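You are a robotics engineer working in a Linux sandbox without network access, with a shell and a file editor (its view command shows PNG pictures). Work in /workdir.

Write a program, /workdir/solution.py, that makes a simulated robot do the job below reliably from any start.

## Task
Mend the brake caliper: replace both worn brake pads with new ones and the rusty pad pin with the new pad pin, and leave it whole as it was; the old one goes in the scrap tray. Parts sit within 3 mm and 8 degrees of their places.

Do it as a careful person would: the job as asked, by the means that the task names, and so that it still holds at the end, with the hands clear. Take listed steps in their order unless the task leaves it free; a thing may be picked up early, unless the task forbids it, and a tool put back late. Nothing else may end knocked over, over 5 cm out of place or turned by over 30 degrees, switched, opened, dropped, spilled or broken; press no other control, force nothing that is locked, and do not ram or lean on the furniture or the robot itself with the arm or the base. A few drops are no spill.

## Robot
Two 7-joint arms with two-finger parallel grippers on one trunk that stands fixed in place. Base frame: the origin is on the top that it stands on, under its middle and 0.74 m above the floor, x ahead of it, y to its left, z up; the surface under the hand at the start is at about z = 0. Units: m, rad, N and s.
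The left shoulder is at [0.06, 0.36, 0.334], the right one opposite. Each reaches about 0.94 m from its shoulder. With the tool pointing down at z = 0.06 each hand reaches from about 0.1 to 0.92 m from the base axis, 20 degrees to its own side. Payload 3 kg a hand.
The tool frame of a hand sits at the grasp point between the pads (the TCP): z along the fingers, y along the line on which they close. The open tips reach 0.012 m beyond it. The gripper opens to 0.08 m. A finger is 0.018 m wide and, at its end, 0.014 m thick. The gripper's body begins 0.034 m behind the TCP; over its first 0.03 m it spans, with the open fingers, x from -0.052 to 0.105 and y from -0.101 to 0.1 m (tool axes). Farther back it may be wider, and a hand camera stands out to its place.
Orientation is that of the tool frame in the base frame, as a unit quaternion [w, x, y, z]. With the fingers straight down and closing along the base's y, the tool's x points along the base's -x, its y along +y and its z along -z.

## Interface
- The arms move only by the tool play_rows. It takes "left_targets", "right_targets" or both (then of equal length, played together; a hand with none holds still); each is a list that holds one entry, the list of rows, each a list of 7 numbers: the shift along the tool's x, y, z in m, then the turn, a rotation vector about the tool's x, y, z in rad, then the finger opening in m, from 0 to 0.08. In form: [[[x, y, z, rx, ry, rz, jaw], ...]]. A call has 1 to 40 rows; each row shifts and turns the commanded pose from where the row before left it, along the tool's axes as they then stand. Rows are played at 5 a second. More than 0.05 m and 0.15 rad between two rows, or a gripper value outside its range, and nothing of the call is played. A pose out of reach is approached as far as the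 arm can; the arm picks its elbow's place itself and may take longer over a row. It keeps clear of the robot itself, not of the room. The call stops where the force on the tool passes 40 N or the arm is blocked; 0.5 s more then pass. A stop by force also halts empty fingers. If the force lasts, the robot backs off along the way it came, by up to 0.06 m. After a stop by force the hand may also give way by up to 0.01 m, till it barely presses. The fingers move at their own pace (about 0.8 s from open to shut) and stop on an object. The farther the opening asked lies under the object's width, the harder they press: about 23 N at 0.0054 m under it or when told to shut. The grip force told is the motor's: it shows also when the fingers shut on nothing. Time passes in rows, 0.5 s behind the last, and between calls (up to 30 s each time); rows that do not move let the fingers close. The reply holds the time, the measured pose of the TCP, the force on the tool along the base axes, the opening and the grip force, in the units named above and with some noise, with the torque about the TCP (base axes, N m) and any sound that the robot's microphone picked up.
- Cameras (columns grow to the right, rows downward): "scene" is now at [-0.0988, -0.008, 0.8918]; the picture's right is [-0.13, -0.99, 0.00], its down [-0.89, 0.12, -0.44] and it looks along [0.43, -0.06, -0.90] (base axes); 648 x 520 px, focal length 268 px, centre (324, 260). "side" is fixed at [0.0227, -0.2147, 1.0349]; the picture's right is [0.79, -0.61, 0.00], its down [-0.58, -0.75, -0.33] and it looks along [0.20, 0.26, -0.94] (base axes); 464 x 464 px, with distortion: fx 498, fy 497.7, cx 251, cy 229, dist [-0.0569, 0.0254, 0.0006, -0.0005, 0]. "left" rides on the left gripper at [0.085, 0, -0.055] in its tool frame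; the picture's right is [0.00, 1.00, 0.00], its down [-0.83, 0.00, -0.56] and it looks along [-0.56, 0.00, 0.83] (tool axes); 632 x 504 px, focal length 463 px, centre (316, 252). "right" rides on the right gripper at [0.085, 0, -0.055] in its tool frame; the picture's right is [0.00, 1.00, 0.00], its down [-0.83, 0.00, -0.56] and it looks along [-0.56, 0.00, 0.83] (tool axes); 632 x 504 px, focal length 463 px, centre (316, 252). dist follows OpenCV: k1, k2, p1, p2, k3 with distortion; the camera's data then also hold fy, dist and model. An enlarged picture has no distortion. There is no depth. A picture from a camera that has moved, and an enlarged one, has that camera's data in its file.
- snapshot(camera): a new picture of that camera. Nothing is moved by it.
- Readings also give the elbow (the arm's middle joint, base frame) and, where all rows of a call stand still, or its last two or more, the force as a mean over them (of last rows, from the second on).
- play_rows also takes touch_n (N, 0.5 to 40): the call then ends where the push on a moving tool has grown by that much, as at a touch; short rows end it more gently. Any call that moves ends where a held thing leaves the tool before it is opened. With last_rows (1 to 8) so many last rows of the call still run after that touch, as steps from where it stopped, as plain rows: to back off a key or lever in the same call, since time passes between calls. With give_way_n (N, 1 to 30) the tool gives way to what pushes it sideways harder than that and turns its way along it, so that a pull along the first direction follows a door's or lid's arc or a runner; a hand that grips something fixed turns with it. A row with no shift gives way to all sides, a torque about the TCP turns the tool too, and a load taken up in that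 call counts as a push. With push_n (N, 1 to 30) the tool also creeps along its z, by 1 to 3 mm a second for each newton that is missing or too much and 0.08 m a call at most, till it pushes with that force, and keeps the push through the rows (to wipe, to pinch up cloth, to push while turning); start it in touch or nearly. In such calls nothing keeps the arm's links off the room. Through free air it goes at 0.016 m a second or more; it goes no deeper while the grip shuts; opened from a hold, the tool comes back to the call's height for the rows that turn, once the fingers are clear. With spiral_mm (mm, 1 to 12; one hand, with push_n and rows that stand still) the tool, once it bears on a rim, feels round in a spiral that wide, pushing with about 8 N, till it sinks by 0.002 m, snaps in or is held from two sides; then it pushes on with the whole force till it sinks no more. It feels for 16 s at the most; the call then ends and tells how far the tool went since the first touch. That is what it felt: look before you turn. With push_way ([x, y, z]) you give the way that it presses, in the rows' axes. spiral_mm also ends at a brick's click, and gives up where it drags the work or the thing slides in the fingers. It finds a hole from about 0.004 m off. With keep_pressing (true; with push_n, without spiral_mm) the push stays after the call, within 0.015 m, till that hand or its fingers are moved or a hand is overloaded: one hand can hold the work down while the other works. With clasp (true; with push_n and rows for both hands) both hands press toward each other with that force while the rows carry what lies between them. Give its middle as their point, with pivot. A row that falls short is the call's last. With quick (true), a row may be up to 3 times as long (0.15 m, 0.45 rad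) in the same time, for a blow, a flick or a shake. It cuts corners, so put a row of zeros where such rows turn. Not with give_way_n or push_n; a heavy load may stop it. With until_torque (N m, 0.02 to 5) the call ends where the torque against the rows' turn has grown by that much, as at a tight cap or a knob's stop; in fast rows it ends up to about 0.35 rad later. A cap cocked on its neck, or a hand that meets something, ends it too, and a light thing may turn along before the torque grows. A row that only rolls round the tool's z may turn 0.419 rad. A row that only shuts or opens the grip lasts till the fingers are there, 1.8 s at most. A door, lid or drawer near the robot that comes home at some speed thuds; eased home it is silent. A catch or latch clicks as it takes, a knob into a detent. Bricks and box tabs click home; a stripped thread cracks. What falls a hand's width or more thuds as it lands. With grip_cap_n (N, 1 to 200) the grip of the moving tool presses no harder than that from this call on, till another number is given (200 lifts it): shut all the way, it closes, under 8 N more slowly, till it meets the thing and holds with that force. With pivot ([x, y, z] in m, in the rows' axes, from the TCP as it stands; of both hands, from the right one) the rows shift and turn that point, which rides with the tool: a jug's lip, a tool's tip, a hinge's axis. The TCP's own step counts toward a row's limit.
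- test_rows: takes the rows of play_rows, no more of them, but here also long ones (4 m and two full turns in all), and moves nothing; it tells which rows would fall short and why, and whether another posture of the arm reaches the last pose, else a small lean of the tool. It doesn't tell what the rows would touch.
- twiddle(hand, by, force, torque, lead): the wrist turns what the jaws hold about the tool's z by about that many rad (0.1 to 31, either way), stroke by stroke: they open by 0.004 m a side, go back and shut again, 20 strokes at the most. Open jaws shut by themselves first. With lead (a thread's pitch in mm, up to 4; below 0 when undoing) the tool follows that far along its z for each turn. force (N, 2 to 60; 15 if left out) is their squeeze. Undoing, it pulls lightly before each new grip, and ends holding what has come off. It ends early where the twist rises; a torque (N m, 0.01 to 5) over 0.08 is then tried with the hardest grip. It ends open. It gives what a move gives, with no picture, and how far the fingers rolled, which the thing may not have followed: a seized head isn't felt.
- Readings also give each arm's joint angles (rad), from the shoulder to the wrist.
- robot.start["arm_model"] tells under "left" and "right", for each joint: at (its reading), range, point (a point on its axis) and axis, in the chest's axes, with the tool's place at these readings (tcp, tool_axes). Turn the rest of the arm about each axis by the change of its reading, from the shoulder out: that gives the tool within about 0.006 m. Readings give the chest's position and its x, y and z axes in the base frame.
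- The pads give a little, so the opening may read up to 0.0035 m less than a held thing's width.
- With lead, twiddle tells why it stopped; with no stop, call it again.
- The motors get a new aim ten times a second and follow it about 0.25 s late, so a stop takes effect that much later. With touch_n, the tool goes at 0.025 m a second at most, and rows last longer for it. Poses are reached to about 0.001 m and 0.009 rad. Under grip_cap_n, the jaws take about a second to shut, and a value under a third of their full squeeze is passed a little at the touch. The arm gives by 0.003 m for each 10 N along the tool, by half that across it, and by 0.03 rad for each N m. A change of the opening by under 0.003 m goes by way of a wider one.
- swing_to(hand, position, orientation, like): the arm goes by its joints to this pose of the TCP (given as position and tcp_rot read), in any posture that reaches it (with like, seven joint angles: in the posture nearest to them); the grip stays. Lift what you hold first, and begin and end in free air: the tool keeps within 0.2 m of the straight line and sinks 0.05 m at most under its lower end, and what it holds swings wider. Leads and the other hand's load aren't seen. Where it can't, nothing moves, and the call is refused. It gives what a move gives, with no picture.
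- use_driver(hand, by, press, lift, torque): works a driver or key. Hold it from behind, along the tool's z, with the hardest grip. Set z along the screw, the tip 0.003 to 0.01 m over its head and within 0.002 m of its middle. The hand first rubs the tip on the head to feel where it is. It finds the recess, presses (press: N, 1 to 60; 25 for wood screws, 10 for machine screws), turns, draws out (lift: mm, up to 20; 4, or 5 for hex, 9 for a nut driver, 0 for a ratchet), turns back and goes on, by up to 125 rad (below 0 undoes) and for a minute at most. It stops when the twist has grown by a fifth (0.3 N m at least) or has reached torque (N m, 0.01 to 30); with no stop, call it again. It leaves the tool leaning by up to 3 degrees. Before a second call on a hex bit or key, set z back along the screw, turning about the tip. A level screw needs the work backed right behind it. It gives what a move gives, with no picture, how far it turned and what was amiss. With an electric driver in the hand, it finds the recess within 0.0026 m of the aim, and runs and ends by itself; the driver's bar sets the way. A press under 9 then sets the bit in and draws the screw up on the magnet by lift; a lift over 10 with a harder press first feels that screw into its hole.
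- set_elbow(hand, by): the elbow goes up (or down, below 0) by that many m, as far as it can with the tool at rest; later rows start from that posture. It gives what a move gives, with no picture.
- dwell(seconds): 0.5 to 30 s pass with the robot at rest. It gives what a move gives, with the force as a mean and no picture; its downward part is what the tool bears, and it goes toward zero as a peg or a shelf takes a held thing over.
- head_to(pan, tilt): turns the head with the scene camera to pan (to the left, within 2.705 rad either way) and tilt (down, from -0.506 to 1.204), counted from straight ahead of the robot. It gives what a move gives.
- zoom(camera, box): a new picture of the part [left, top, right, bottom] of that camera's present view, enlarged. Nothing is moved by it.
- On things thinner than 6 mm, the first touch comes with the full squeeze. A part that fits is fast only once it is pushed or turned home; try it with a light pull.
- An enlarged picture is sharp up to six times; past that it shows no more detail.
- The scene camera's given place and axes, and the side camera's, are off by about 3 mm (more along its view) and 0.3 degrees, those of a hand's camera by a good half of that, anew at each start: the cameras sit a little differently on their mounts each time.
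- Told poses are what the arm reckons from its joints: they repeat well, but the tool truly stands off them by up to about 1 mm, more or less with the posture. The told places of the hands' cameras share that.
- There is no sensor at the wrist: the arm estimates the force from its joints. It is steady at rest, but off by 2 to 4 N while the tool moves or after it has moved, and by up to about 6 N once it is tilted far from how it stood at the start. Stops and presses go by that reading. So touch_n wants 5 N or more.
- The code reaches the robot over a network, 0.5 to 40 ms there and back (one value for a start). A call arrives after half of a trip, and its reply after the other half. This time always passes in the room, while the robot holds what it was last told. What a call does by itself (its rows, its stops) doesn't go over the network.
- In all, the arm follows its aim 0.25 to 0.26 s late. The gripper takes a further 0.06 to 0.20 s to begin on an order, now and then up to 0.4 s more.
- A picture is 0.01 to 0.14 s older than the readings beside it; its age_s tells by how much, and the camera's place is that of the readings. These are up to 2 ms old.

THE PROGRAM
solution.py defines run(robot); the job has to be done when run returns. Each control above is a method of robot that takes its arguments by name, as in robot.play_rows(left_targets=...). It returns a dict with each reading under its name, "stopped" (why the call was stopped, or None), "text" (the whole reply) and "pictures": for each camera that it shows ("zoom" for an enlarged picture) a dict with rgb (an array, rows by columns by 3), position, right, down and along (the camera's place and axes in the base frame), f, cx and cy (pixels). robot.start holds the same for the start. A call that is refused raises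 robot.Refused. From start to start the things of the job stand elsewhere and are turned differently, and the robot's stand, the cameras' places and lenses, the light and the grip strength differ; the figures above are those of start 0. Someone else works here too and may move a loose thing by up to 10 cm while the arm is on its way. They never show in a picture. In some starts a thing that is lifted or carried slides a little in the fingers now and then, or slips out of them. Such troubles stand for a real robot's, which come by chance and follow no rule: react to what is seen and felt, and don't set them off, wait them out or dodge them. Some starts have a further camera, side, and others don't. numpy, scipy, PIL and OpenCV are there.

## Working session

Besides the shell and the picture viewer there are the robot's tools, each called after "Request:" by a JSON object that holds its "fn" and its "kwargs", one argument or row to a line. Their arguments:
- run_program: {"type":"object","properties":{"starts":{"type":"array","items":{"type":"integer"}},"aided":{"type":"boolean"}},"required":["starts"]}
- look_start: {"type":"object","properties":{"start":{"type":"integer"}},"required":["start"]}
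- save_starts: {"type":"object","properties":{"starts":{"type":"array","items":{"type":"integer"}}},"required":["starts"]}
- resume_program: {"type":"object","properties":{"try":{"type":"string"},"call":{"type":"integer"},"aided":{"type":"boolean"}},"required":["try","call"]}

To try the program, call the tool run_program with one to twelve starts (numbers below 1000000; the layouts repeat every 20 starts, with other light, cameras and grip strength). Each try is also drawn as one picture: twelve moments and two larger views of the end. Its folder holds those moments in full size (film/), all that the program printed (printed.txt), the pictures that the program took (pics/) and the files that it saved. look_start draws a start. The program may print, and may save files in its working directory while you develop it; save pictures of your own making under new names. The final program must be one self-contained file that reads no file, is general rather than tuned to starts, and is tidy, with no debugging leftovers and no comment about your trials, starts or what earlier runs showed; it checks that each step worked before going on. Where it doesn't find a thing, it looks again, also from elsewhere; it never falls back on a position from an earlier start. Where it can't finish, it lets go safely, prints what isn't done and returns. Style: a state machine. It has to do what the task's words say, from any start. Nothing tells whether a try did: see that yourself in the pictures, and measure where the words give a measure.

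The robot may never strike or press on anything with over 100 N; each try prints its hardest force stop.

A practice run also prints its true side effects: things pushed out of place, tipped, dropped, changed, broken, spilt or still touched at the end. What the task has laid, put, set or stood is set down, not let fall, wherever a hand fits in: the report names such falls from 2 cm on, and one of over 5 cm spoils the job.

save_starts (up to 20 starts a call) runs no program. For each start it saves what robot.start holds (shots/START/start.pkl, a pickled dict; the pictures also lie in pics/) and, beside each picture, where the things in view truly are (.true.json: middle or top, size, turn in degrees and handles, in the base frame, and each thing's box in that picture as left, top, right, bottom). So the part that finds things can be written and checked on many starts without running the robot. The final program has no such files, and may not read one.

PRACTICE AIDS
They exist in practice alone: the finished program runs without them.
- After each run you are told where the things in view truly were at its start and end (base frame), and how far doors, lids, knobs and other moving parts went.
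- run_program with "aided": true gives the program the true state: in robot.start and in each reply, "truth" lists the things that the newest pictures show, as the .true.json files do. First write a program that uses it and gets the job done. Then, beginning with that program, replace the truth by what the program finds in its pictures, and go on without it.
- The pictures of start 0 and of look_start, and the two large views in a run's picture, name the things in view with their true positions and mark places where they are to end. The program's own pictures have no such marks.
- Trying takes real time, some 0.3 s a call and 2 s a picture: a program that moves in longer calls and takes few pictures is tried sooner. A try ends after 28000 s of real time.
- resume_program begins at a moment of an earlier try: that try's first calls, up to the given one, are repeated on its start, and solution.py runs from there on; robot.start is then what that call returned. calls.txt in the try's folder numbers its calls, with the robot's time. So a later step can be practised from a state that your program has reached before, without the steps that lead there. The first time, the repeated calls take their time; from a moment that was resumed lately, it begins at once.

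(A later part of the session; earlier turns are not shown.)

```bash
cd /workdir && cat src/70_job.py
```

```text
# -------------------------------------------------------------------------------------- the job

class State(Enum):
    SURVEY = auto()         # calibrate the cameras and look over the bench
    TAKE_STOCK = auto()     # see which way the caliper faces and where the parts sit
    CHOOSE = auto()         # decide what is to be done next
    SEARCH = auto()         # look for a missing thing from several sides
    APPROACH = auto()       # bring a hand over the part and look at it closely
    DRAG = auto()           # slide a fallen part out of a spot where it cannot be grasped
    GRASP = auto()
    DRAW_OUT = auto()       # take the part clear and see how it sits in the fingers
    SCRAP = auto()
    FIT_PAD = auto()
    FIT_PIN = auto()
    SET_ASIDE = auto()      # lay a part on the table to take it anew
    INSPECT = auto()        # look over the finished work
    GIVE_UP = auto()
    LEAVE = auto()
    END = auto()


OVERVIEW_EYE, BENCH_MIDDLE = np.array([330.0, 0.0, 700.0]), np.array([350.0, 0.0, 0.0])
BENCH_BACK = np.array([(500.0, y, 0.0) for y in (0, -220, 220)])
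HOVER = 60.0
LYING_HEIGHT = 25.0
SWINGS = (-90, -60, -30, 30, 60, 90)
MOST_SETBACKS = 18
MOST_STATES = 400
MOST_TESTS = 60
HINGE_GRIP, DRAG_PUSH, PAD_PUSH, PIN_PUSH, MOST_PULL = 6.0, 12.0, 14.0, 26.0, 30.0   # N
PROBES = ((0, -0.8), (0, -2.6), (1.8, -0.8), (-1.8, -0.8), (0, 1))  # where the pin's tip feels for the bore, in turn


class Job:
    """The state machine. Each state is the method of its name, which gives the next state."""

    def __init__(self, robot):
        self.robot = robot
        self.arms = [Arm(robot, "right"), Arm(robot, "left")]
        self.bench = Bench()
        self.part = self.bench.parts[0]
        self.plan = None                    # of the latest pick
        self.attempt, self.failures = None, []      # the latest plan, and those that came to grief
        self.probes = itertools.cycle(PROBES)
        self.overview = None
        self.missing, self.last_seen = None, {}
        self.stock_taken = self.inspected = False

    def run(self):
        state = State.SURVEY
        for count in itertools.count():
            if (count > MOST_STATES or self.part.setbacks > MOST_SETBACKS) and state is not State.LEAVE:
                state = State.GIVE_UP
            try:
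                state = getattr(self, state.name.lower())()
            except Exception as trouble:    # whatever it is, the job ends with the hands empty and clear
                state = self.after_trouble(state, trouble)
            if state is State.END:
                return

    def after_trouble(self, state, trouble):
        print(f"{state.name}, {self.part.name}: {trouble}")
        self.part.setbacks += 3 if isinstance(trouble, NoRoom) else 1
        if isinstance(trouble, Slipped):
            self.last_seen[self.part] = self.arm.tool[:3, 3]
        elif self.attempt:
            self.failures += [self.attempt] * (4 if isinstance(trouble, Blocked) else 1)
        if state in (State.GIVE_UP, State.LEAVE):
            return State(state.value + 1)
        return State.DRAW_OUT if self.arm.load else State.CHOOSE

    # Helpers of the states

    def best_plan(self, plans, *surcharges):
        """The cheapest of the plans that has room and is in reach. Its arm takes over; the other is parked."""
        self.attempt = None
        self.arm.withdraw()
        at_work = self.arm
        ranking = cheapest(
            plans, lambda plan: (plan.arm is not at_work) + 1.5 * sum(map(plan.resembles, self.failures)),
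            lambda plan: plan.hindrance(self.bench), lambda plan: plan.rehearse(self.bench), *surcharges)
        for _, plan in itertools.islice(ranking, MOST_TESTS):
            if plan.arm is not self.arm:
                self.arm.park()
                self.arm = plan.arm
            if self.arm.parked or plan.route.angles is READY_ANGLES:
                self.arm.swing(READY_ANGLES)
            plan.rehearse(self.bench, self.arm.outsets()[:1])
            if plan.route and self.arm.reaches(plan.route.poses + plan.visit()):
                self.attempt = plan
                return plan
        raise NoRoom("no hand has room for it")

    def go_in(self, plan, short=0.0):
        """Brings the hand to this far before the plan's first pose."""
        self.arm.move(*plan.route.poses, pace=FAST)
        self.arm.exit = plan.way_in(np.inf, 0)[1] if any(plan.sidestep) else None
        self.arm.move(*plan.way_in(np.inf, short))
        self.arm.settle()

    def look_from(self, eye, target, rolls=range(0, 360, 30)):
        arms = [self.arm] if self.arm.load else self.arms
        plan = self.best_plan(plan for arm in arms for plan in lookouts(arm, eye, target, rolls))
        if not self.arm.load:
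            self.arm.opening = 80.0
        self.go_in(plan)

    def look_over(self, fixture):
        """Looks down on a fixture and finds it anew, as it may have been moved."""
        away = unit((fixture.middle - self.bench.caliper.middle) * (1, 1, 0))
        self.look_from(fixture.middle * (1, 1, 0) + 30 * away + (0, 0, 400), fixture.middle)
        return self.bench.hunt_fixture(fixture, self.arm, fixture.middle, 110)

    def confirm(self, thing, doubt):
        return self.bench.confirm(thing, self.arm.picture(thing.middle, thing.model.radius + 12), doubt)

    def miss(self, thing):
        """Leads to the search for a thing that is not where it was."""
        if thing.pose is not None:
            self.last_seen[thing] = thing.middle
        if thing in self.bench.parts:
            thing.pose = None
        self.missing = thing
        return State.SEARCH

    def find_part(self, part, spot):
        """Looks for a part around a spot. What looks like it has to do so from a second side as well."""
        bench, first_eye = self.bench, (self.arm.tool @ self.arm.mount)[:3, 3]
        for pose in distinct((each.pose for each in bench.hunt_part(part, self.arm, spot)), 10, 2):
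            middle = place(pose, [part.model.middle])[0]
            eyes = [eye - 70 * UP for eye, _ in vantages(middle) if norm(eye - first_eye) > 90]
            self.look_from(min(eyes, key=lambda eye: bench.obscurity(part.model, pose, eye)), middle)
            sighting = bench.examine(part, self.arm, pose)
            if sighting:
                bench.note(part, sighting.pose)
                return True
        return False

    def take_load(self, held):
        part = self.part
        self.arm.load, part.pose = Thing(part.name, part.model, squared(held) if part.model is PIN else held), None

    def see_load(self):
        """Sees how the part sits in the fingers now."""
        arm, load = self.arm, self.arm.load
        picture = arm.picture(place(arm.tool, [load.middle])[0], load.model.radius + 8, past_load=False)
        sightings = [fit(load.model, arm.tool @ load.pose, picture, doubt)
                     for doubt in HELD_DOUBTS[load.model] + (() if self.plan.grip.cost < 4 else (GUESS_DOUBT,))]
        if max(sighting.weight for sighting in sightings) < SURE_MATCH[load.model]:
            swung = (about(FINGER_TIP * UP, turn(y=angle)) @ load.pose for angle in SWINGS)
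            sightings += [fit(load.model, arm.tool @ pose, picture, HELD_DOUBTS[load.model][-1]) for pose in swung]
        best = max(sighting.weight for sighting in sightings)
        sighting = next(sighting for sighting in sightings if sighting.weight > best - 0.02)
        if sighting.weight < LEAST_MATCH[load.model]:
            return False
        load.pose = inv(arm.tool) @ sighting.pose
        return True

    def plan_to_fit(self):
        """The plan to fit the held part; None if the grip does not allow it."""
        if self.failures and self.failures[-1] is self.attempt:
            self.look_over(self.bench.caliper)
        with contextlib.suppress(NoRoom):
            return self.best_plan(fittings(self.arm, self.bench, self.part, self.plan.grip, self.arm.load.pose))
        return None

    def check_place(self, fixture, doubt):
        """Looks whether the part has stayed where it was put."""
        if not self.look_over(fixture):
            return self.miss(fixture)
        return State.CHOOSE if self.confirm(self.part, doubt) else self.miss(self.part)

    def let_go(self, plan, pose):
        """Opens the fingers; the part is expected to come to rest in that pose."""
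        self.bench.note(self.part, pose)
        self.arm.open(plan.opening)

    def lay_down(self, plan):
        """From over its spot: sets the part on the ground, lets a pad hinge over until it lies, and lets go."""
        arm = self.arm
        arm.move(backed(plan.tools[0], 35))
        self.see_load()
        planned, actual = place(np.array([plan.laid[0], plan.tools[0] @ arm.load.pose]), arm.load.model.corners)
        if abs(planned[:, 2].min() - actual[:, 2].min()) > 2.5:
            raise Trouble("it has slid in the fingers")
        if arm.ease_down(plan.tools[0]) and distance(arm.tool, plan.tools[0]) > 15:
            raise Trouble("something is in the way where it was to lie")
        if len(plan.tools) > 1:
            arm.squeeze(HINGE_GRIP)
            arm.move(*plan.tools[1:], pace=GENTLE)
        self.let_go(plan, plan.laid[-1])
        arm.withdraw()

    def table_spots(self):
        spots = self.bench.bare_spots(self.overview)
        costs = [norm((spot - self.bench.caliper.middle)[:2]) / 100 + abs(spot[1]) / 100 for spot in spots]
        return [(shift(*spots[index]), costs[index]) for index in np.argsort(costs)[:40]]

    # The states

    def survey(self):
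        for arm in reversed(self.arms):
            arm.swing(READY_ANGLES)
            arm.calibrate()
            if arm is not self.arm:
                arm.park()
        self.look_from(OVERVIEW_EYE, BENCH_MIDDLE, rolls=(90, 270))
        self.overview = self.arm.picture()
        for fixture in self.bench.fixtures:
            self.bench.hunt_fixture(fixture, self.arm, BENCH_MIDDLE, 330)
        for obstacle, spot in itertools.product(self.bench.obstacles, BENCH_BACK):
            if obstacle.pose is None:
                self.look_from(OVERVIEW_EYE + spot * (0, 0.5, 0), spot, rolls=(90, 270))
                self.bench.hunt_fixture(obstacle, self.arm, spot, 330)
        return State.CHOOSE

    def take_stock(self):
        caliper, rusty_pin = self.bench.caliper, self.bench.parts[0]
        aside = np.append(circle(20, 7)[self.part.setbacks % 7] * self.part.setbacks, 240)
        self.look_from(caliper.middle + aside, caliper.middle)
        picture = self.arm.picture(caliper.middle, CALIPER.radius)
        if not self.bench.confirm(caliper, picture, STANDING_DOUBT):
            return self.miss(caliper)
        poses = [caliper.pose, caliper.pose @ turn(z=180)]
        matches = [self.bench.sighting(rusty_pin, pose @ PIN_SEAT, picture, (2, 1, 1, 1, 1, 1)).match for pose in poses]
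        if max(matches) < 1.3 * min(matches):
            raise Trouble("it is not clear on which side its head is")
        caliper.pose = poses[np.argmax(matches)]
        for part in self.bench.parts:
            part.pose = part.source.pose @ part.berth
        self.stock_taken = True
        return State.CHOOSE

    def choose(self):
        if self.overview is None:
            return State.SURVEY
        for fixture in self.bench.fixtures:
            if fixture.pose is None:
                return self.miss(fixture)
        if not self.stock_taken:
            return State.TAKE_STOCK
        if self.arm.load:
            if not self.part.seats:
                return State.SCRAP
            return State.FIT_PIN if self.part.model is PIN else State.FIT_PAD
        for part in self.bench.parts:
            if not self.bench.is_done(part):
                self.part, self.inspected = part, False
                return self.miss(part) if part.pose is None else State.APPROACH
        return State.LEAVE if self.inspected else State.INSPECT

    def search(self):
        thing, bench = self.missing, self.bench
        self.part.setbacks += 1
        loose = thing in bench.parts
        if loose:
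            for fixture in (bench.holder, bench.tray):
                if not self.look_over(fixture):
                    return self.miss(fixture)
        for eye, spot in vantages(self.last_seen.get(thing, BENCH_MIDDLE)):
            with contextlib.suppress(NoRoom):
                self.look_from(eye, spot)
                if self.find_part(thing, spot) if loose else bench.hunt_fixture(thing, self.arm, spot, 170):
                    return State.CHOOSE
        print(f"SEARCH: {thing.name} is nowhere to be seen")
        return State.GIVE_UP

    def approach(self):
        part, bearer = self.part, self.bench.bearer(self.part)
        grips = GRIPS[part.model]
        if part in self.last_seen:
            grips = grips + [other for grip in grips if slant(part.pose @ grip.pose) < MOST_SLANT
                             for other in skewed(grip, part)]
        try:
            self.plan = self.best_plan(pickings(self.arms, self.bench, part, grips))
        except NoRoom:
            if part in self.last_seen and part.middle[2] < LYING_HEIGHT:
                return State.DRAG
            self.miss(part)
            raise
        self.arm.opening = max(self.plan.opening, 36.0)
        self.go_in(self.plan, HOVER)
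        if bearer in (self.bench.caliper, self.bench.holder) and not self.confirm(bearer, STANDING_DOUBT):
            return self.miss(bearer)
        hidden = part.model is PIN and self.bench.depth_in_bore(part.pose) > 0
        if not hidden and not self.confirm(part, SEATED_DOUBT if bearer is part.source else LOOSE_DOUBT):
            return self.miss(part)
        planned, tool = self.plan.tools[0], part.pose @ self.plan.grip.pose
        self.plan.tools = [tool]
        if distance(planned, tool) > 8 or self.plan.hindrance(self.bench, slack=1.0) == np.inf:
            raise Trouble("it does not lie as it seemed to")
        return State.GRASP

    def drag(self):
        plans = draggings(self.arms, self.bench, self.part)
        self.miss(self.part)
        plan = self.best_plan(plans)
        arm, (start, end) = self.arm, plan.tools
        arm.opening = plan.opening
        self.go_in(plan, 10)
        if not arm.feel(shift(z=-14) @ start, pace=CREEPING, force=DRAG_PUSH):
            raise Trouble("the fingertip did not meet it")
        arm.move(end @ inv(start) @ arm.aim, pace=SLOW, push_n=DRAG_PUSH, push_way=(-start[2, :3]).tolist())
        arm.aim = arm.tool
        return State.SEARCH

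    def grasp(self):
        arm, part, grip = self.arm, self.part, self.plan.grip
        tool = self.plan.tools[0]
        arm.opening = self.plan.opening
        arm.move(*self.plan.way_in(HOVER - 5, 30))
        skimming = part.model is PAD and self.bench.room(place(tool, finger_skin(grip.width)), 2, part) < 0.9
        if arm.ease_down(shift(z=-0.8 * skimming) @ tool) and distance(arm.tool, tool) > 2.5:
            self.miss(part)
            raise Trouble("the fingers met something on their way to it")
        arm.squeeze()
        if not (grip.width - 3.5 if grip.proper else 2) < arm.gap < grip.width + 2:
            if arm.gap < grip.width or not self.bench.is_nested(part, part.pose):
                self.miss(part)
            arm.open(self.plan.opening)
            raise Trouble("the fingers did not close on it as they should")
        self.take_load(inv(arm.tool) @ part.pose)
        return State.DRAW_OUT

    def draw_out(self):
        arm = self.arm
        depth = self.bench.depth_in_bore(arm.tool @ arm.load.pose) if self.part.model is PIN else 0
        if depth > 0:
            clear = shift(*self.bench.caliper.pose[:3, 0] * (depth + 8)) @ arm.aim
        else:
            clear = backed(arm.aim, 40) if arm.exit is None else arm.exit
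        start = arm.aim
        arm.squeeze()
        if arm.feel(clear, pace=GENTLE, force=MOST_PULL):
            arm.move(start, pace=GENTLE)
            self.let_go(self.plan, arm.tool @ arm.load.pose)
            raise Blocked("it does not come free")
        arm.withdraw()
        arm.settle()
        square = self.plan.grip.square
        if square and arm.gap < square.width + 1:
            self.take_load(inv(square.pose))
        return State.CHOOSE if self.see_load() or not self.part.seats else State.SET_ASIDE

    def scrap(self):
        arm, tray, grip = self.arm, self.bench.tray, self.plan.grip
        try:
            plan = self.best_plan(layings(arm, grip, ways_to_lay(arm.load, grip), tray_spots(tray, self.part.model)))
        except NoRoom:
            return State.SET_ASIDE
        self.go_in(plan, 100)
        sighting = self.bench.sighting(tray, tray.pose, arm.picture(), STANDING_DOUBT)
        if sighting.in_view > 0.15 and (sighting.match < 0.3 or distance(sighting.pose, tray.pose) > 8):
            self.look_over(tray)
            raise Trouble("the scrap tray is not where it was")
        self.lay_down(plan)
        return self.check_place(tray, (12, 8, 8, 10, 20, 10))

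    def fit_pad(self):
        arm, caliper = self.arm, self.bench.caliper
        plan = self.plan_to_fit()
        if plan is None:
            return State.SET_ASIDE
        self.go_in(plan, 75)
        self.confirm(caliper, STANDING_DOUBT)
        if not self.see_load():
            raise Trouble("it is not seen clearly in the fingers")

        def tool(inward, height):
            return caliper.pose @ plan.seat @ shift(-inward, 0, height - plan.seat[2, 3]) @ inv(arm.load.pose)

        # The foot enters well clear of the housing's edge, then moves out so that the lining passes the disc.
        arm.move(tool(2, 70), tool(2, 58), pace=GENTLE)
        arm.settle()
        arm.feel(tool(2, 54), tool(2, 31), tool(-0.6, 29), tool(-0.6, 22), tool(0, 16), tool(0, plan.seat[2, 3] - 1),
                 force=PAD_PUSH)
        if distance(arm.tool, tool(0, 0)) > 14:
            raise Trouble("it caught on its way into the caliper")
        self.let_go(plan, tool(0, 0.5) @ arm.load.pose)
        arm.move(backed(arm.aim, 20), pace=GENTLE)
        return self.check_place(caliper, SEATED_DOUBT)

    def fit_pin(self):
        arm, caliper = self.arm, self.bench.caliper
        plan = self.plan_to_fit()
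        if plan is None:
            return State.SET_ASIDE
        probe = np.array(next(self.probes))

        def tool(outward, aside=probe):
            return caliper.pose @ shift(outward, *aside) @ plan.seat @ inv(squared(arm.load.pose))

        self.go_in(plan, 80)
        arm.move(backed(plan.tools[-1], 50))
        arm.settle()
        self.confirm(caliper, STANDING_DOUBT)
        arm.move(backed(tool(PIN_STANDOFF + 8), 40), tool(PIN_STANDOFF + 8))
        arm.settle()
        if not self.see_load():
            raise Trouble("it is not seen clearly in the fingers")
        arm.move(tool(PIN_STANDOFF + 4), tool(PIN_STANDOFF), pace=GENTLE)
        arm.settle()
        if arm.feel(tool(PIN_STANDOFF - 2), tool(PIN_LENGTH - 6), pace=CREEPING, force=10):
            raise Trouble("its tip missed the bore")
        if arm.feel(tool(18, probe / 2), force=15) or arm.feel(tool(10, probe / 2), pace=CREEPING, force=15):
            raise Trouble("it caught on its way through the pads")
        arm.feel(tool(-4, probe / 2), pace=CREEPING, force=PIN_PUSH)
        self.probes = itertools.cycle(PROBES)
        self.let_go(plan, arm.tool @ arm.load.pose)
        arm.move(backed(arm.aim, 15), pace=GENTLE)
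        return self.check_place(caliper, SEATED_DOUBT)

    def set_aside(self):
        arm, grip = self.arm, self.plan.grip
        plan = self.best_plan(layings(arm, grip, ways_to_lay(arm.load, grip), self.table_spots()),
                              lambda plan: prospect(self.arms, self.bench, self.part, plan.laid[-1]))
        self.go_in(plan, 35)
        self.lay_down(plan)
        return self.miss(self.part)

    def inspect(self):
        self.inspected = True
        for fixture, doubt in ((self.bench.caliper, SEATED_DOUBT), (self.bench.tray, LOOSE_DOUBT)):
            if not self.look_over(fixture):
                return self.miss(fixture)
            for part in self.bench.riders(fixture):
                if not self.confirm(part, doubt):
                    return self.miss(part)
        return State.CHOOSE

    def give_up(self):
        arm = self.arm
        with contextlib.suppress(Trouble):
            if arm.load:
                self.set_aside()
        if arm.load:
            arm.feel(shift(z=-arm.aim[2, 3]) @ arm.aim, pace=GENTLE)
            arm.open(self.plan.opening)
        return State.LEAVE

    def leave(self):
        try:
            self.arm.park()
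        except (Trouble, self.robot.Refused) as trouble:
            print(f"The hand could not be parked: {trouble}")
        undone = [f"{part.name} is not in {'its seat' if part.seats else 'the scrap tray'}"
                  for part in self.bench.parts if not self.bench.is_done(part)]
        print("Not done: " + "; ".join(undone) + "." if undone else
              "Done: the new pads and the new pin are in the caliper, the old ones in the scrap tray.")
        return State.END


def run(robot):
    Job(robot).run()
```

```bash
cd /workdir && cat src/*.py > solution.py && python3 -c "import solution" && md5sum solution.py && mkdir -p tmp/src_053 && cp src/*.py tmp/src_053/ && grep -n "truth\|open(\|pickle\|imwrite\|\.save" solution.py | head -20
```

```text
873c05dfb021f765227b500bf06c2b61  solution.py
938:    def open(self, opening):
973:            self.open(opening)
1735:        self.arm.open(plan.opening)
1879:            arm.open(self.plan.opening)
1997:            arm.open(self.plan.opening)
```

Request:
{"fn": "run_program", "kwargs": {
  "starts": [101,102,103,104,105,106,107,108,109,110,111,112]
}}

```text
start 101: the program ran to its end; ended at 600 s after 490 calls; force stops 0; side effects: none; picture: runs/053_start101/film.png
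truly, at the start (base frame, m): new brake pad middle [0.185, -0.202, 0.044], turned -71.0 degrees; new brake pad middle [0.169, -0.154, 0.044], turned -71.0 degrees; new pad pin middle [0.118, -0.199, 0.027], turned 54.0 degrees; worn brake pad middle [0.283, -0.097, 0.168], turned -105.0 degrees; worn brake pad middle [0.287, -0.083, 0.168], turned 75.0 degrees; rusty pad pin middle [0.283, -0.096, 0.181], turned -105.0 degrees; scrap tray top [0.319, 0.064, 0.004], turned -88.0 degrees; brake leaflet middle [0.566, -0.204, 0.133], turned -102.0 degrees
truly, at the end (base frame, m): new brake pad middle [0.287, -0.083, 0.168], turned 75.0 degrees; new brake pad middle [0.284, -0.097, 0.168], turned -105.0 degrees; new pad pin middle [0.283, -0.096, 0.181], turned -17.0 degrees; worn brake pad middle [0.281, 0.035, 0.009], turned 91.0 degrees; worn brake pad middle [0.357, 0.038, 0.009], turned 91.0 degrees; rusty pad pin middle [0.319, 0.1, 0.009], turned -23.0 degrees; scrap tray top [0.319, 0.064, 0.004], turned -88.0 degrees
DRAW_OUT, the second worn pad: it slipped out of the fingers
DRAW_OUT, the new pin: it slipped out of the fingers
GRASP, the new pin: the fingers did not close on it as they should
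SET_ASIDE, the new pin: it slipped out of the fingers
Done: the new pads and the new pin are in the caliper, the old ones in the scrap tray.

start 102: the program ran to its end; ended at 336 s after 274 calls; force stops 0; side effects: none; picture: runs/053_start102/film.png
truly, at the start (base frame, m): new brake pad middle [0.261, -0.184, 0.044], turned -110.0 degrees; new brake pad middle [0.278, -0.137, 0.044], turned -110.0 degrees; new pad pin middle [0.21, -0.14, 0.027], turned 15.0 degrees; worn brake pad middle [0.283, 0.003, 0.168], turned -105.0 degrees; worn brake pad middle [0.287, 0.017, 0.168], turned 75.0 degrees; rusty pad pin middle [0.283, 0.004, 0.181], turned -105.0 degrees; scrap tray top [0.242, 0.179, 0.004], turned -96.0 degrees; brake leaflet middle [0.49, -0.024, 0.133], turned -85.0 degrees
truly, at the end (base frame, m): new brake pad middle [0.283, 0.004, 0.168], turned -105.0 degrees; new brake pad middle [0.287, 0.017, 0.168], turned 75.0 degrees; new pad pin middle [0.283, 0.004, 0.181], turned -33.0 degrees; worn brake pad middle [0.203, 0.16, 0.009], turned 178.0 degrees; worn brake pad middle [0.277, 0.149, 0.009], turned 83.0 degrees; rusty pad pin middle [0.247, 0.214, 0.009], turned 71.0 degrees; scrap tray top [0.242, 0.18, 0.004], turned -96.0 degrees
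Done: the new pads and the new pin are in the caliper, the old ones in the scrap tray.

start 103: the program ran to its end; ended at 388 s after 308 calls; force stops 0; side effects: none; picture: runs/053_start103/film.png
truly, at the start (base frame, m): new brake pad middle [0.19, -0.114, 0.044], turned -105.0 degrees; new brake pad middle [0.203, -0.066, 0.044], turned -105.0 degrees; new pad pin middle [0.136, -0.075, 0.027], turned 25.0 degrees; worn brake pad middle [0.233, 0.053, 0.168], turned -105.0 degrees; worn brake pad middle [0.237, 0.067, 0.168], turned 75.0 degrees; rusty pad pin middle [0.233, 0.054, 0.181], turned -105.0 degrees; scrap tray top [0.225, 0.222, 0.004], turned -102.0 degrees; brake leaflet middle [0.483, -0.004, 0.133], turned -87.0 degrees
truly, at the end (base frame, m): new brake pad middle [0.233, 0.054, 0.168], turned -105.0 degrees; new brake pad middle [0.236, 0.067, 0.168], turned 75.0 degrees; new pad pin middle [0.233, 0.054, 0.181], turned -159.0 degrees; worn brake pad middle [0.224, 0.222, 0.009], turned 38.0 degrees; worn brake pad middle [0.185, 0.262, 0.014], turned -15.0 degrees; rusty pad pin middle [0.233, 0.258, 0.009], turned 29.0 degrees; scrap tray top [0.225, 0.223, 0.004], turned -102.0 degrees
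Done: the new pads and the new pin are in the caliper, the old ones in the scrap tray.

start 104: the program ran to its end; ended at 331 s after 274 calls; force stops 0; side effects: none; picture: runs/053_start104/film.png
truly, at the start (base frame, m): new brake pad middle [0.269, -0.255, 0.044], turned -124.0 degrees; new brake pad middle [0.297, -0.213, 0.044], turned -124.0 degrees; new pad pin middle [0.23, -0.2, 0.027], turned 1.0 degrees; worn brake pad middle [0.283, -0.047, 0.168], turned -105.0 degrees; worn brake pad middle [0.287, -0.033, 0.168], turned 75.0 degrees; rusty pad pin middle [0.283, -0.046, 0.181], turned -105.0 degrees; scrap tray top [0.234, 0.148, 0.004], turned -74.0 degrees; brake leaflet middle [0.496, -0.126, 0.133], turned -92.0 degrees
truly, at the end (base frame, m): new brake pad middle [0.284, -0.046, 0.168], turned -105.0 degrees; new brake pad middle [0.286, -0.034, 0.168], turned 75.0 degrees; new pad pin middle [0.283, -0.046, 0.181], turned -140.0 degrees; worn brake pad middle [0.278, 0.136, 0.009], turned 105.0 degrees; worn brake pad middle [0.204, 0.111, 0.009], turned 109.0 degrees; rusty pad pin middle [0.223, 0.181, 0.009], turned 90.0 degrees; scrap tray top [0.234, 0.148, 0.004], turned -74.0 degrees
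Done: the new pads and the new pin are in the caliper, the old ones in the scrap tray.

start 105: the program ran to its end; ended at 379 s after 286 calls; force stops 0; side effects: none; picture: runs/053_start105/film.png
truly, at the start (base frame, m): new brake pad middle [0.351, -0.189, 0.044], turned -100.0 degrees; new brake pad middle [0.359, -0.14, 0.044], turned -100.0 degrees; new pad pin middle [0.293, -0.155, 0.027], turned 26.0 degrees; worn brake pad middle [0.233, 0.003, 0.168], turned -105.0 degrees; worn brake pad middle [0.237, 0.017, 0.168], turned 75.0 degrees; rusty pad pin middle [0.233, 0.004, 0.181], turned -105.0 degrees; scrap tray top [0.296, 0.157, 0.004], turned -101.0 degrees; brake leaflet middle [0.565, -0.014, 0.133], turned -85.0 degrees
truly, at the end (base frame, m): new brake pad middle [0.233, 0.004, 0.168], turned -105.0 degrees; new brake pad middle [0.236, 0.017, 0.168], turned 75.0 degrees; new pad pin middle [0.233, 0.004, 0.181], turned -20.0 degrees; worn brake pad middle [0.336, 0.174, 0.009], turned -32.0 degrees; worn brake pad middle [0.263, 0.185, 0.009], turned 81.0 degrees; rusty pad pin middle [0.289, 0.125, 0.009], turned -53.0 degrees; scrap tray top [0.296, 0.157, 0.004], turned -101.0 degrees
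Done: the new pads and the new pin are in the caliper, the old ones in the scrap tray.

start 106: the program ran to its end; ended at 796 s after 545 calls; force stops 0; side effects: none; picture: runs/053_start106/film.png
truly, at the start (base frame, m): new brake pad middle [0.339, -0.261, 0.044], turned -78.0 degrees; new brake pad middle [0.329, -0.212, 0.044], turned -78.0 degrees; new pad pin middle [0.273, -0.252, 0.027], turned 49.0 degrees; worn brake pad middle [0.283, -0.097, 0.168], turned -105.0 degrees; worn brake pad middle [0.287, -0.083, 0.168], turned 75.0 degrees; rusty pad pin middle [0.283, -0.096, 0.181], turned -105.0 degrees; scrap tray top [0.311, 0.089, 0.004], turned -109.0 degrees; brake leaflet middle [0.564, -0.166, 0.133], turned -89.0 degrees; pad holder middle [0.31, -0.242, 0.014], turned -78.0 degrees
truly, at the end (base frame, m): new brake pad middle [0.283, -0.096, 0.168], turned -105.0 degrees; new brake pad middle [0.287, -0.084, 0.168], turned 75.0 degrees; new pad pin middle [0.283, -0.096, 0.181], turned -15.0 degrees; worn brake pad middle [0.338, 0.054, 0.009], turned -25.0 degrees; worn brake pad middle [0.269, 0.075, 0.009], turned 72.0 degrees; rusty pad pin middle [0.327, 0.119, 0.009], turned 59.0 degrees; scrap tray top [0.314, 0.087, 0.004], turned -108.0 degrees
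SCRAP, the first worn pad: it has slid in the fingers
DRAW_OUT, the second new pad: it slipped out of the fingers
SET_ASIDE, the second new pad: it has slid in the fingers
DRAW_OUT, the new pin: it slipped out of the fingers
SET_ASIDE, the new pin: it has slid in the fingers
Done: the new pads and the new pin are in the caliper, the old ones in the scrap tray.

start 107: the program ran to its end; ended at 332 s after 275 calls; force stops 0; side effects: none; picture: runs/053_start107/film.png
truly, at the start (base frame, m): new brake pad middle [0.355, -0.262, 0.044], turned -64.0 degrees; new brake pad middle [0.333, -0.217, 0.044], turned -64.0 degrees; new pad pin middle [0.288, -0.268, 0.027], turned 63.0 degrees; worn brake pad middle [0.283, -0.097, 0.168], turned -105.0 degrees; worn brake pad middle [0.287, -0.083, 0.168], turned 75.0 degrees; rusty pad pin middle [0.283, -0.096, 0.181], turned -105.0 degrees; scrap tray top [0.277, 0.069, 0.004], turned -89.0 degrees
truly, at the end (base frame, m): new brake pad middle [0.287, -0.084, 0.168], turned 75.0 degrees; new brake pad middle [0.284, -0.096, 0.168], turned -105.0 degrees; new pad pin middle [0.283, -0.096, 0.181], turned -56.0 degrees; worn brake pad middle [0.315, 0.043, 0.009], turned 91.0 degrees; worn brake pad middle [0.236, 0.093, 0.009], turned -179.0 degrees; rusty pad pin middle [0.275, 0.102, 0.009], turned 48.0 degrees; scrap tray top [0.277, 0.069, 0.004], turned -89.0 degrees
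Done: the new pads and the new pin are in the caliper, the old ones in the scrap tray.

start 108: the program ran to its end; ended at 364 s after 280 calls; force stops 0; side effects: none; picture: runs/053_start108/film.png
truly, at the start (base frame, m): new brake pad middle [0.229, -0.105, 0.044], turned -109.0 degrees; new brake pad middle [0.245, -0.058, 0.044], turned -109.0 degrees; new pad pin middle [0.177, -0.063, 0.027], turned 21.0 degrees; worn brake pad middle [0.283, 0.053, 0.168], turned -105.0 degrees; worn brake pad middle [0.287, 0.067, 0.168], turned 75.0 degrees; rusty pad pin middle [0.283, 0.054, 0.181], turned -105.0 degrees; scrap tray top [0.359, 0.227, 0.004], turned -99.0 degrees; brake leaflet middle [0.598, -0.023, 0.133], turned -81.0 degrees; scrap tray middle [0.359, 0.227, 0.015], turned -99.0 degrees
truly, at the end (base frame, m): new brake pad middle [0.283, 0.053, 0.168], turned -105.0 degrees; new brake pad middle [0.287, 0.066, 0.168], turned 75.0 degrees; new pad pin middle [0.283, 0.054, 0.181], turned -20.0 degrees; worn brake pad middle [0.393, 0.197, 0.009], turned 82.0 degrees; worn brake pad middle [0.322, 0.257, 0.009], turned -23.0 degrees; rusty pad pin middle [0.366, 0.266, 0.009], turned -82.0 degrees; scrap tray top [0.359, 0.228, 0.004], turned -98.0 degrees
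Done: the new pads and the new pin are in the caliper, the old ones in the scrap tray.

start 109: the program ran to its end; ended at 377 s after 280 calls; force stops 0; side effects: none; picture: runs/053_start109/film.png
truly, at the start (base frame, m): new brake pad middle [0.215, -0.123, 0.044], turned -105.0 degrees; new brake pad middle [0.228, -0.075, 0.044], turned -105.0 degrees; new pad pin middle [0.16, -0.084, 0.027], turned 26.0 degrees; worn brake pad middle [0.283, 0.053, 0.168], turned -105.0 degrees; worn brake pad middle [0.287, 0.067, 0.168], turned 75.0 degrees; rusty pad pin middle [0.283, 0.054, 0.181], turned -105.0 degrees; scrap tray top [0.166, 0.194, 0.004], turned -72.0 degrees; brake leaflet middle [0.531, -0.029, 0.133], turned -103.0 degrees
truly, at the end (base frame, m): new brake pad middle [0.283, 0.054, 0.168], turned -105.0 degrees; new brake pad middle [0.287, 0.066, 0.168], turned 75.0 degrees; new pad pin middle [0.283, 0.054, 0.181], turned -16.0 degrees; worn brake pad middle [0.137, 0.157, 0.008], turned 108.0 degrees; worn brake pad middle [0.122, 0.207, 0.01], turned 108.0 degrees; rusty pad pin middle [0.156, 0.225, 0.009], turned -29.0 degrees; scrap tray top [0.166, 0.194, 0.004], turned -72.0 degrees
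Done: the new pads and the new pin are in the caliper, the old ones in the scrap tray.

start 110: the program ran to its end; ended at 328 s after 274 calls; force stops 0; side effects: none; picture: runs/053_start110/film.png
truly, at the start (base frame, m): new brake pad middle [0.312, -0.253, 0.044], turned -111.0 degrees; new brake pad middle [0.329, -0.207, 0.044], turned -111.0 degrees; new pad pin middle [0.261, -0.209, 0.027], turned 15.0 degrees; worn brake pad middle [0.283, -0.047, 0.168], turned -105.0 degrees; worn brake pad middle [0.287, -0.033, 0.168], turned 75.0 degrees; rusty pad pin middle [0.283, -0.046, 0.181], turned -105.0 degrees; scrap tray top [0.237, 0.166, 0.004], turned -114.0 degrees; brake leaflet middle [0.599, -0.121, 0.133], turned -87.0 degrees; pad holder middle [0.297, -0.221, 0.014], turned -111.0 degrees
truly, at the end (base frame, m): new brake pad middle [0.283, -0.046, 0.168], turned -105.0 degrees; new brake pad middle [0.287, -0.033, 0.168], turned 75.0 degrees; new pad pin middle [0.283, -0.046, 0.181], turned -14.0 degrees; worn brake pad middle [0.263, 0.129, 0.009], turned 65.0 degrees; worn brake pad middle [0.193, 0.159, 0.009], turned 150.0 degrees; rusty pad pin middle [0.252, 0.198, 0.009], turned 50.0 degrees; scrap tray top [0.237, 0.166, 0.004], turned -114.0 degrees
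Done: the new pads and the new pin are in the caliper, the old ones in the scrap tray.

start 111: the program ran to its end; ended at 436 s after 347 calls; force stops 0; side effects: none; picture: runs/053_start111/film.png
truly, at the start (base frame, m): new brake pad middle [0.168, -0.064, 0.044], turned -105.0 degrees; new brake pad middle [0.181, -0.016, 0.044], turned -105.0 degrees; new pad pin middle [0.114, -0.026, 0.027], turned 21.0 degrees; worn brake pad middle [0.283, 0.053, 0.168], turned -105.0 degrees; worn brake pad middle [0.287, 0.067, 0.168], turned 75.0 degrees; rusty pad pin middle [0.283, 0.054, 0.181], turned -105.0 degrees; scrap tray top [0.192, 0.198, 0.004], turned -70.0 degrees; brake leaflet middle [0.481, -0.048, 0.133], turned -96.0 degrees
truly, at the end (base frame, m): new brake pad middle [0.283, 0.054, 0.168], turned -105.0 degrees; new brake pad middle [0.287, 0.066, 0.168], turned 75.0 degrees; new pad pin middle [0.283, 0.054, 0.181], turned -15.0 degrees; worn brake pad middle [0.228, 0.21, 0.009], turned 17.0 degrees; worn brake pad middle [0.165, 0.162, 0.009], turned 109.0 degrees; rusty pad pin middle [0.144, 0.221, 0.009], turned -67.0 degrees; scrap tray top [0.192, 0.198, 0.004], turned -70.0 degrees
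Done: the new pads and the new pin are in the caliper, the old ones in the scrap tray.

start 112: the program ran to its end; ended at 554 s after 428 calls; force stops 0; side effects: none; picture: runs/053_start112/film.png
truly, at the start (base frame, m): new brake pad middle [0.255, -0.153, 0.044], turned -124.0 degrees; new brake pad middle [0.283, -0.112, 0.044], turned -124.0 degrees; new pad pin middle [0.216, -0.098, 0.027], turned 1.0 degrees; worn brake pad middle [0.283, 0.053, 0.168], turned -105.0 degrees; worn brake pad middle [0.287, 0.067, 0.168], turned 75.0 degrees; rusty pad pin middle [0.283, 0.054, 0.181], turned -105.0 degrees; scrap tray top [0.24, 0.222, 0.004], turned -69.0 degrees; brake leaflet middle [0.501, 0.05, 0.133], turned -84.0 degrees; scrap tray middle [0.24, 0.222, 0.015], turned -69.0 degrees
truly, at the end (base frame, m): new brake pad middle [0.283, 0.054, 0.168], turned -105.0 degrees; new brake pad middle [0.286, 0.067, 0.168], turned 75.0 degrees; new pad pin middle [0.283, 0.054, 0.181], turned -15.0 degrees; worn brake pad middle [0.283, 0.213, 0.009], turned 21.0 degrees; worn brake pad middle [0.202, 0.21, 0.009], turned 20.0 degrees; rusty pad pin middle [0.265, 0.272, 0.009], turned -25.0 degrees; scrap tray top [0.24, 0.223, 0.004], turned -68.0 degrees
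FIT_PAD, the second new pad: it slipped out of the fingers
DRAW_OUT, the new pin: it slipped out of the fingers
Done: the new pads and the new pin are in the caliper, the old ones in the scrap tray.
```

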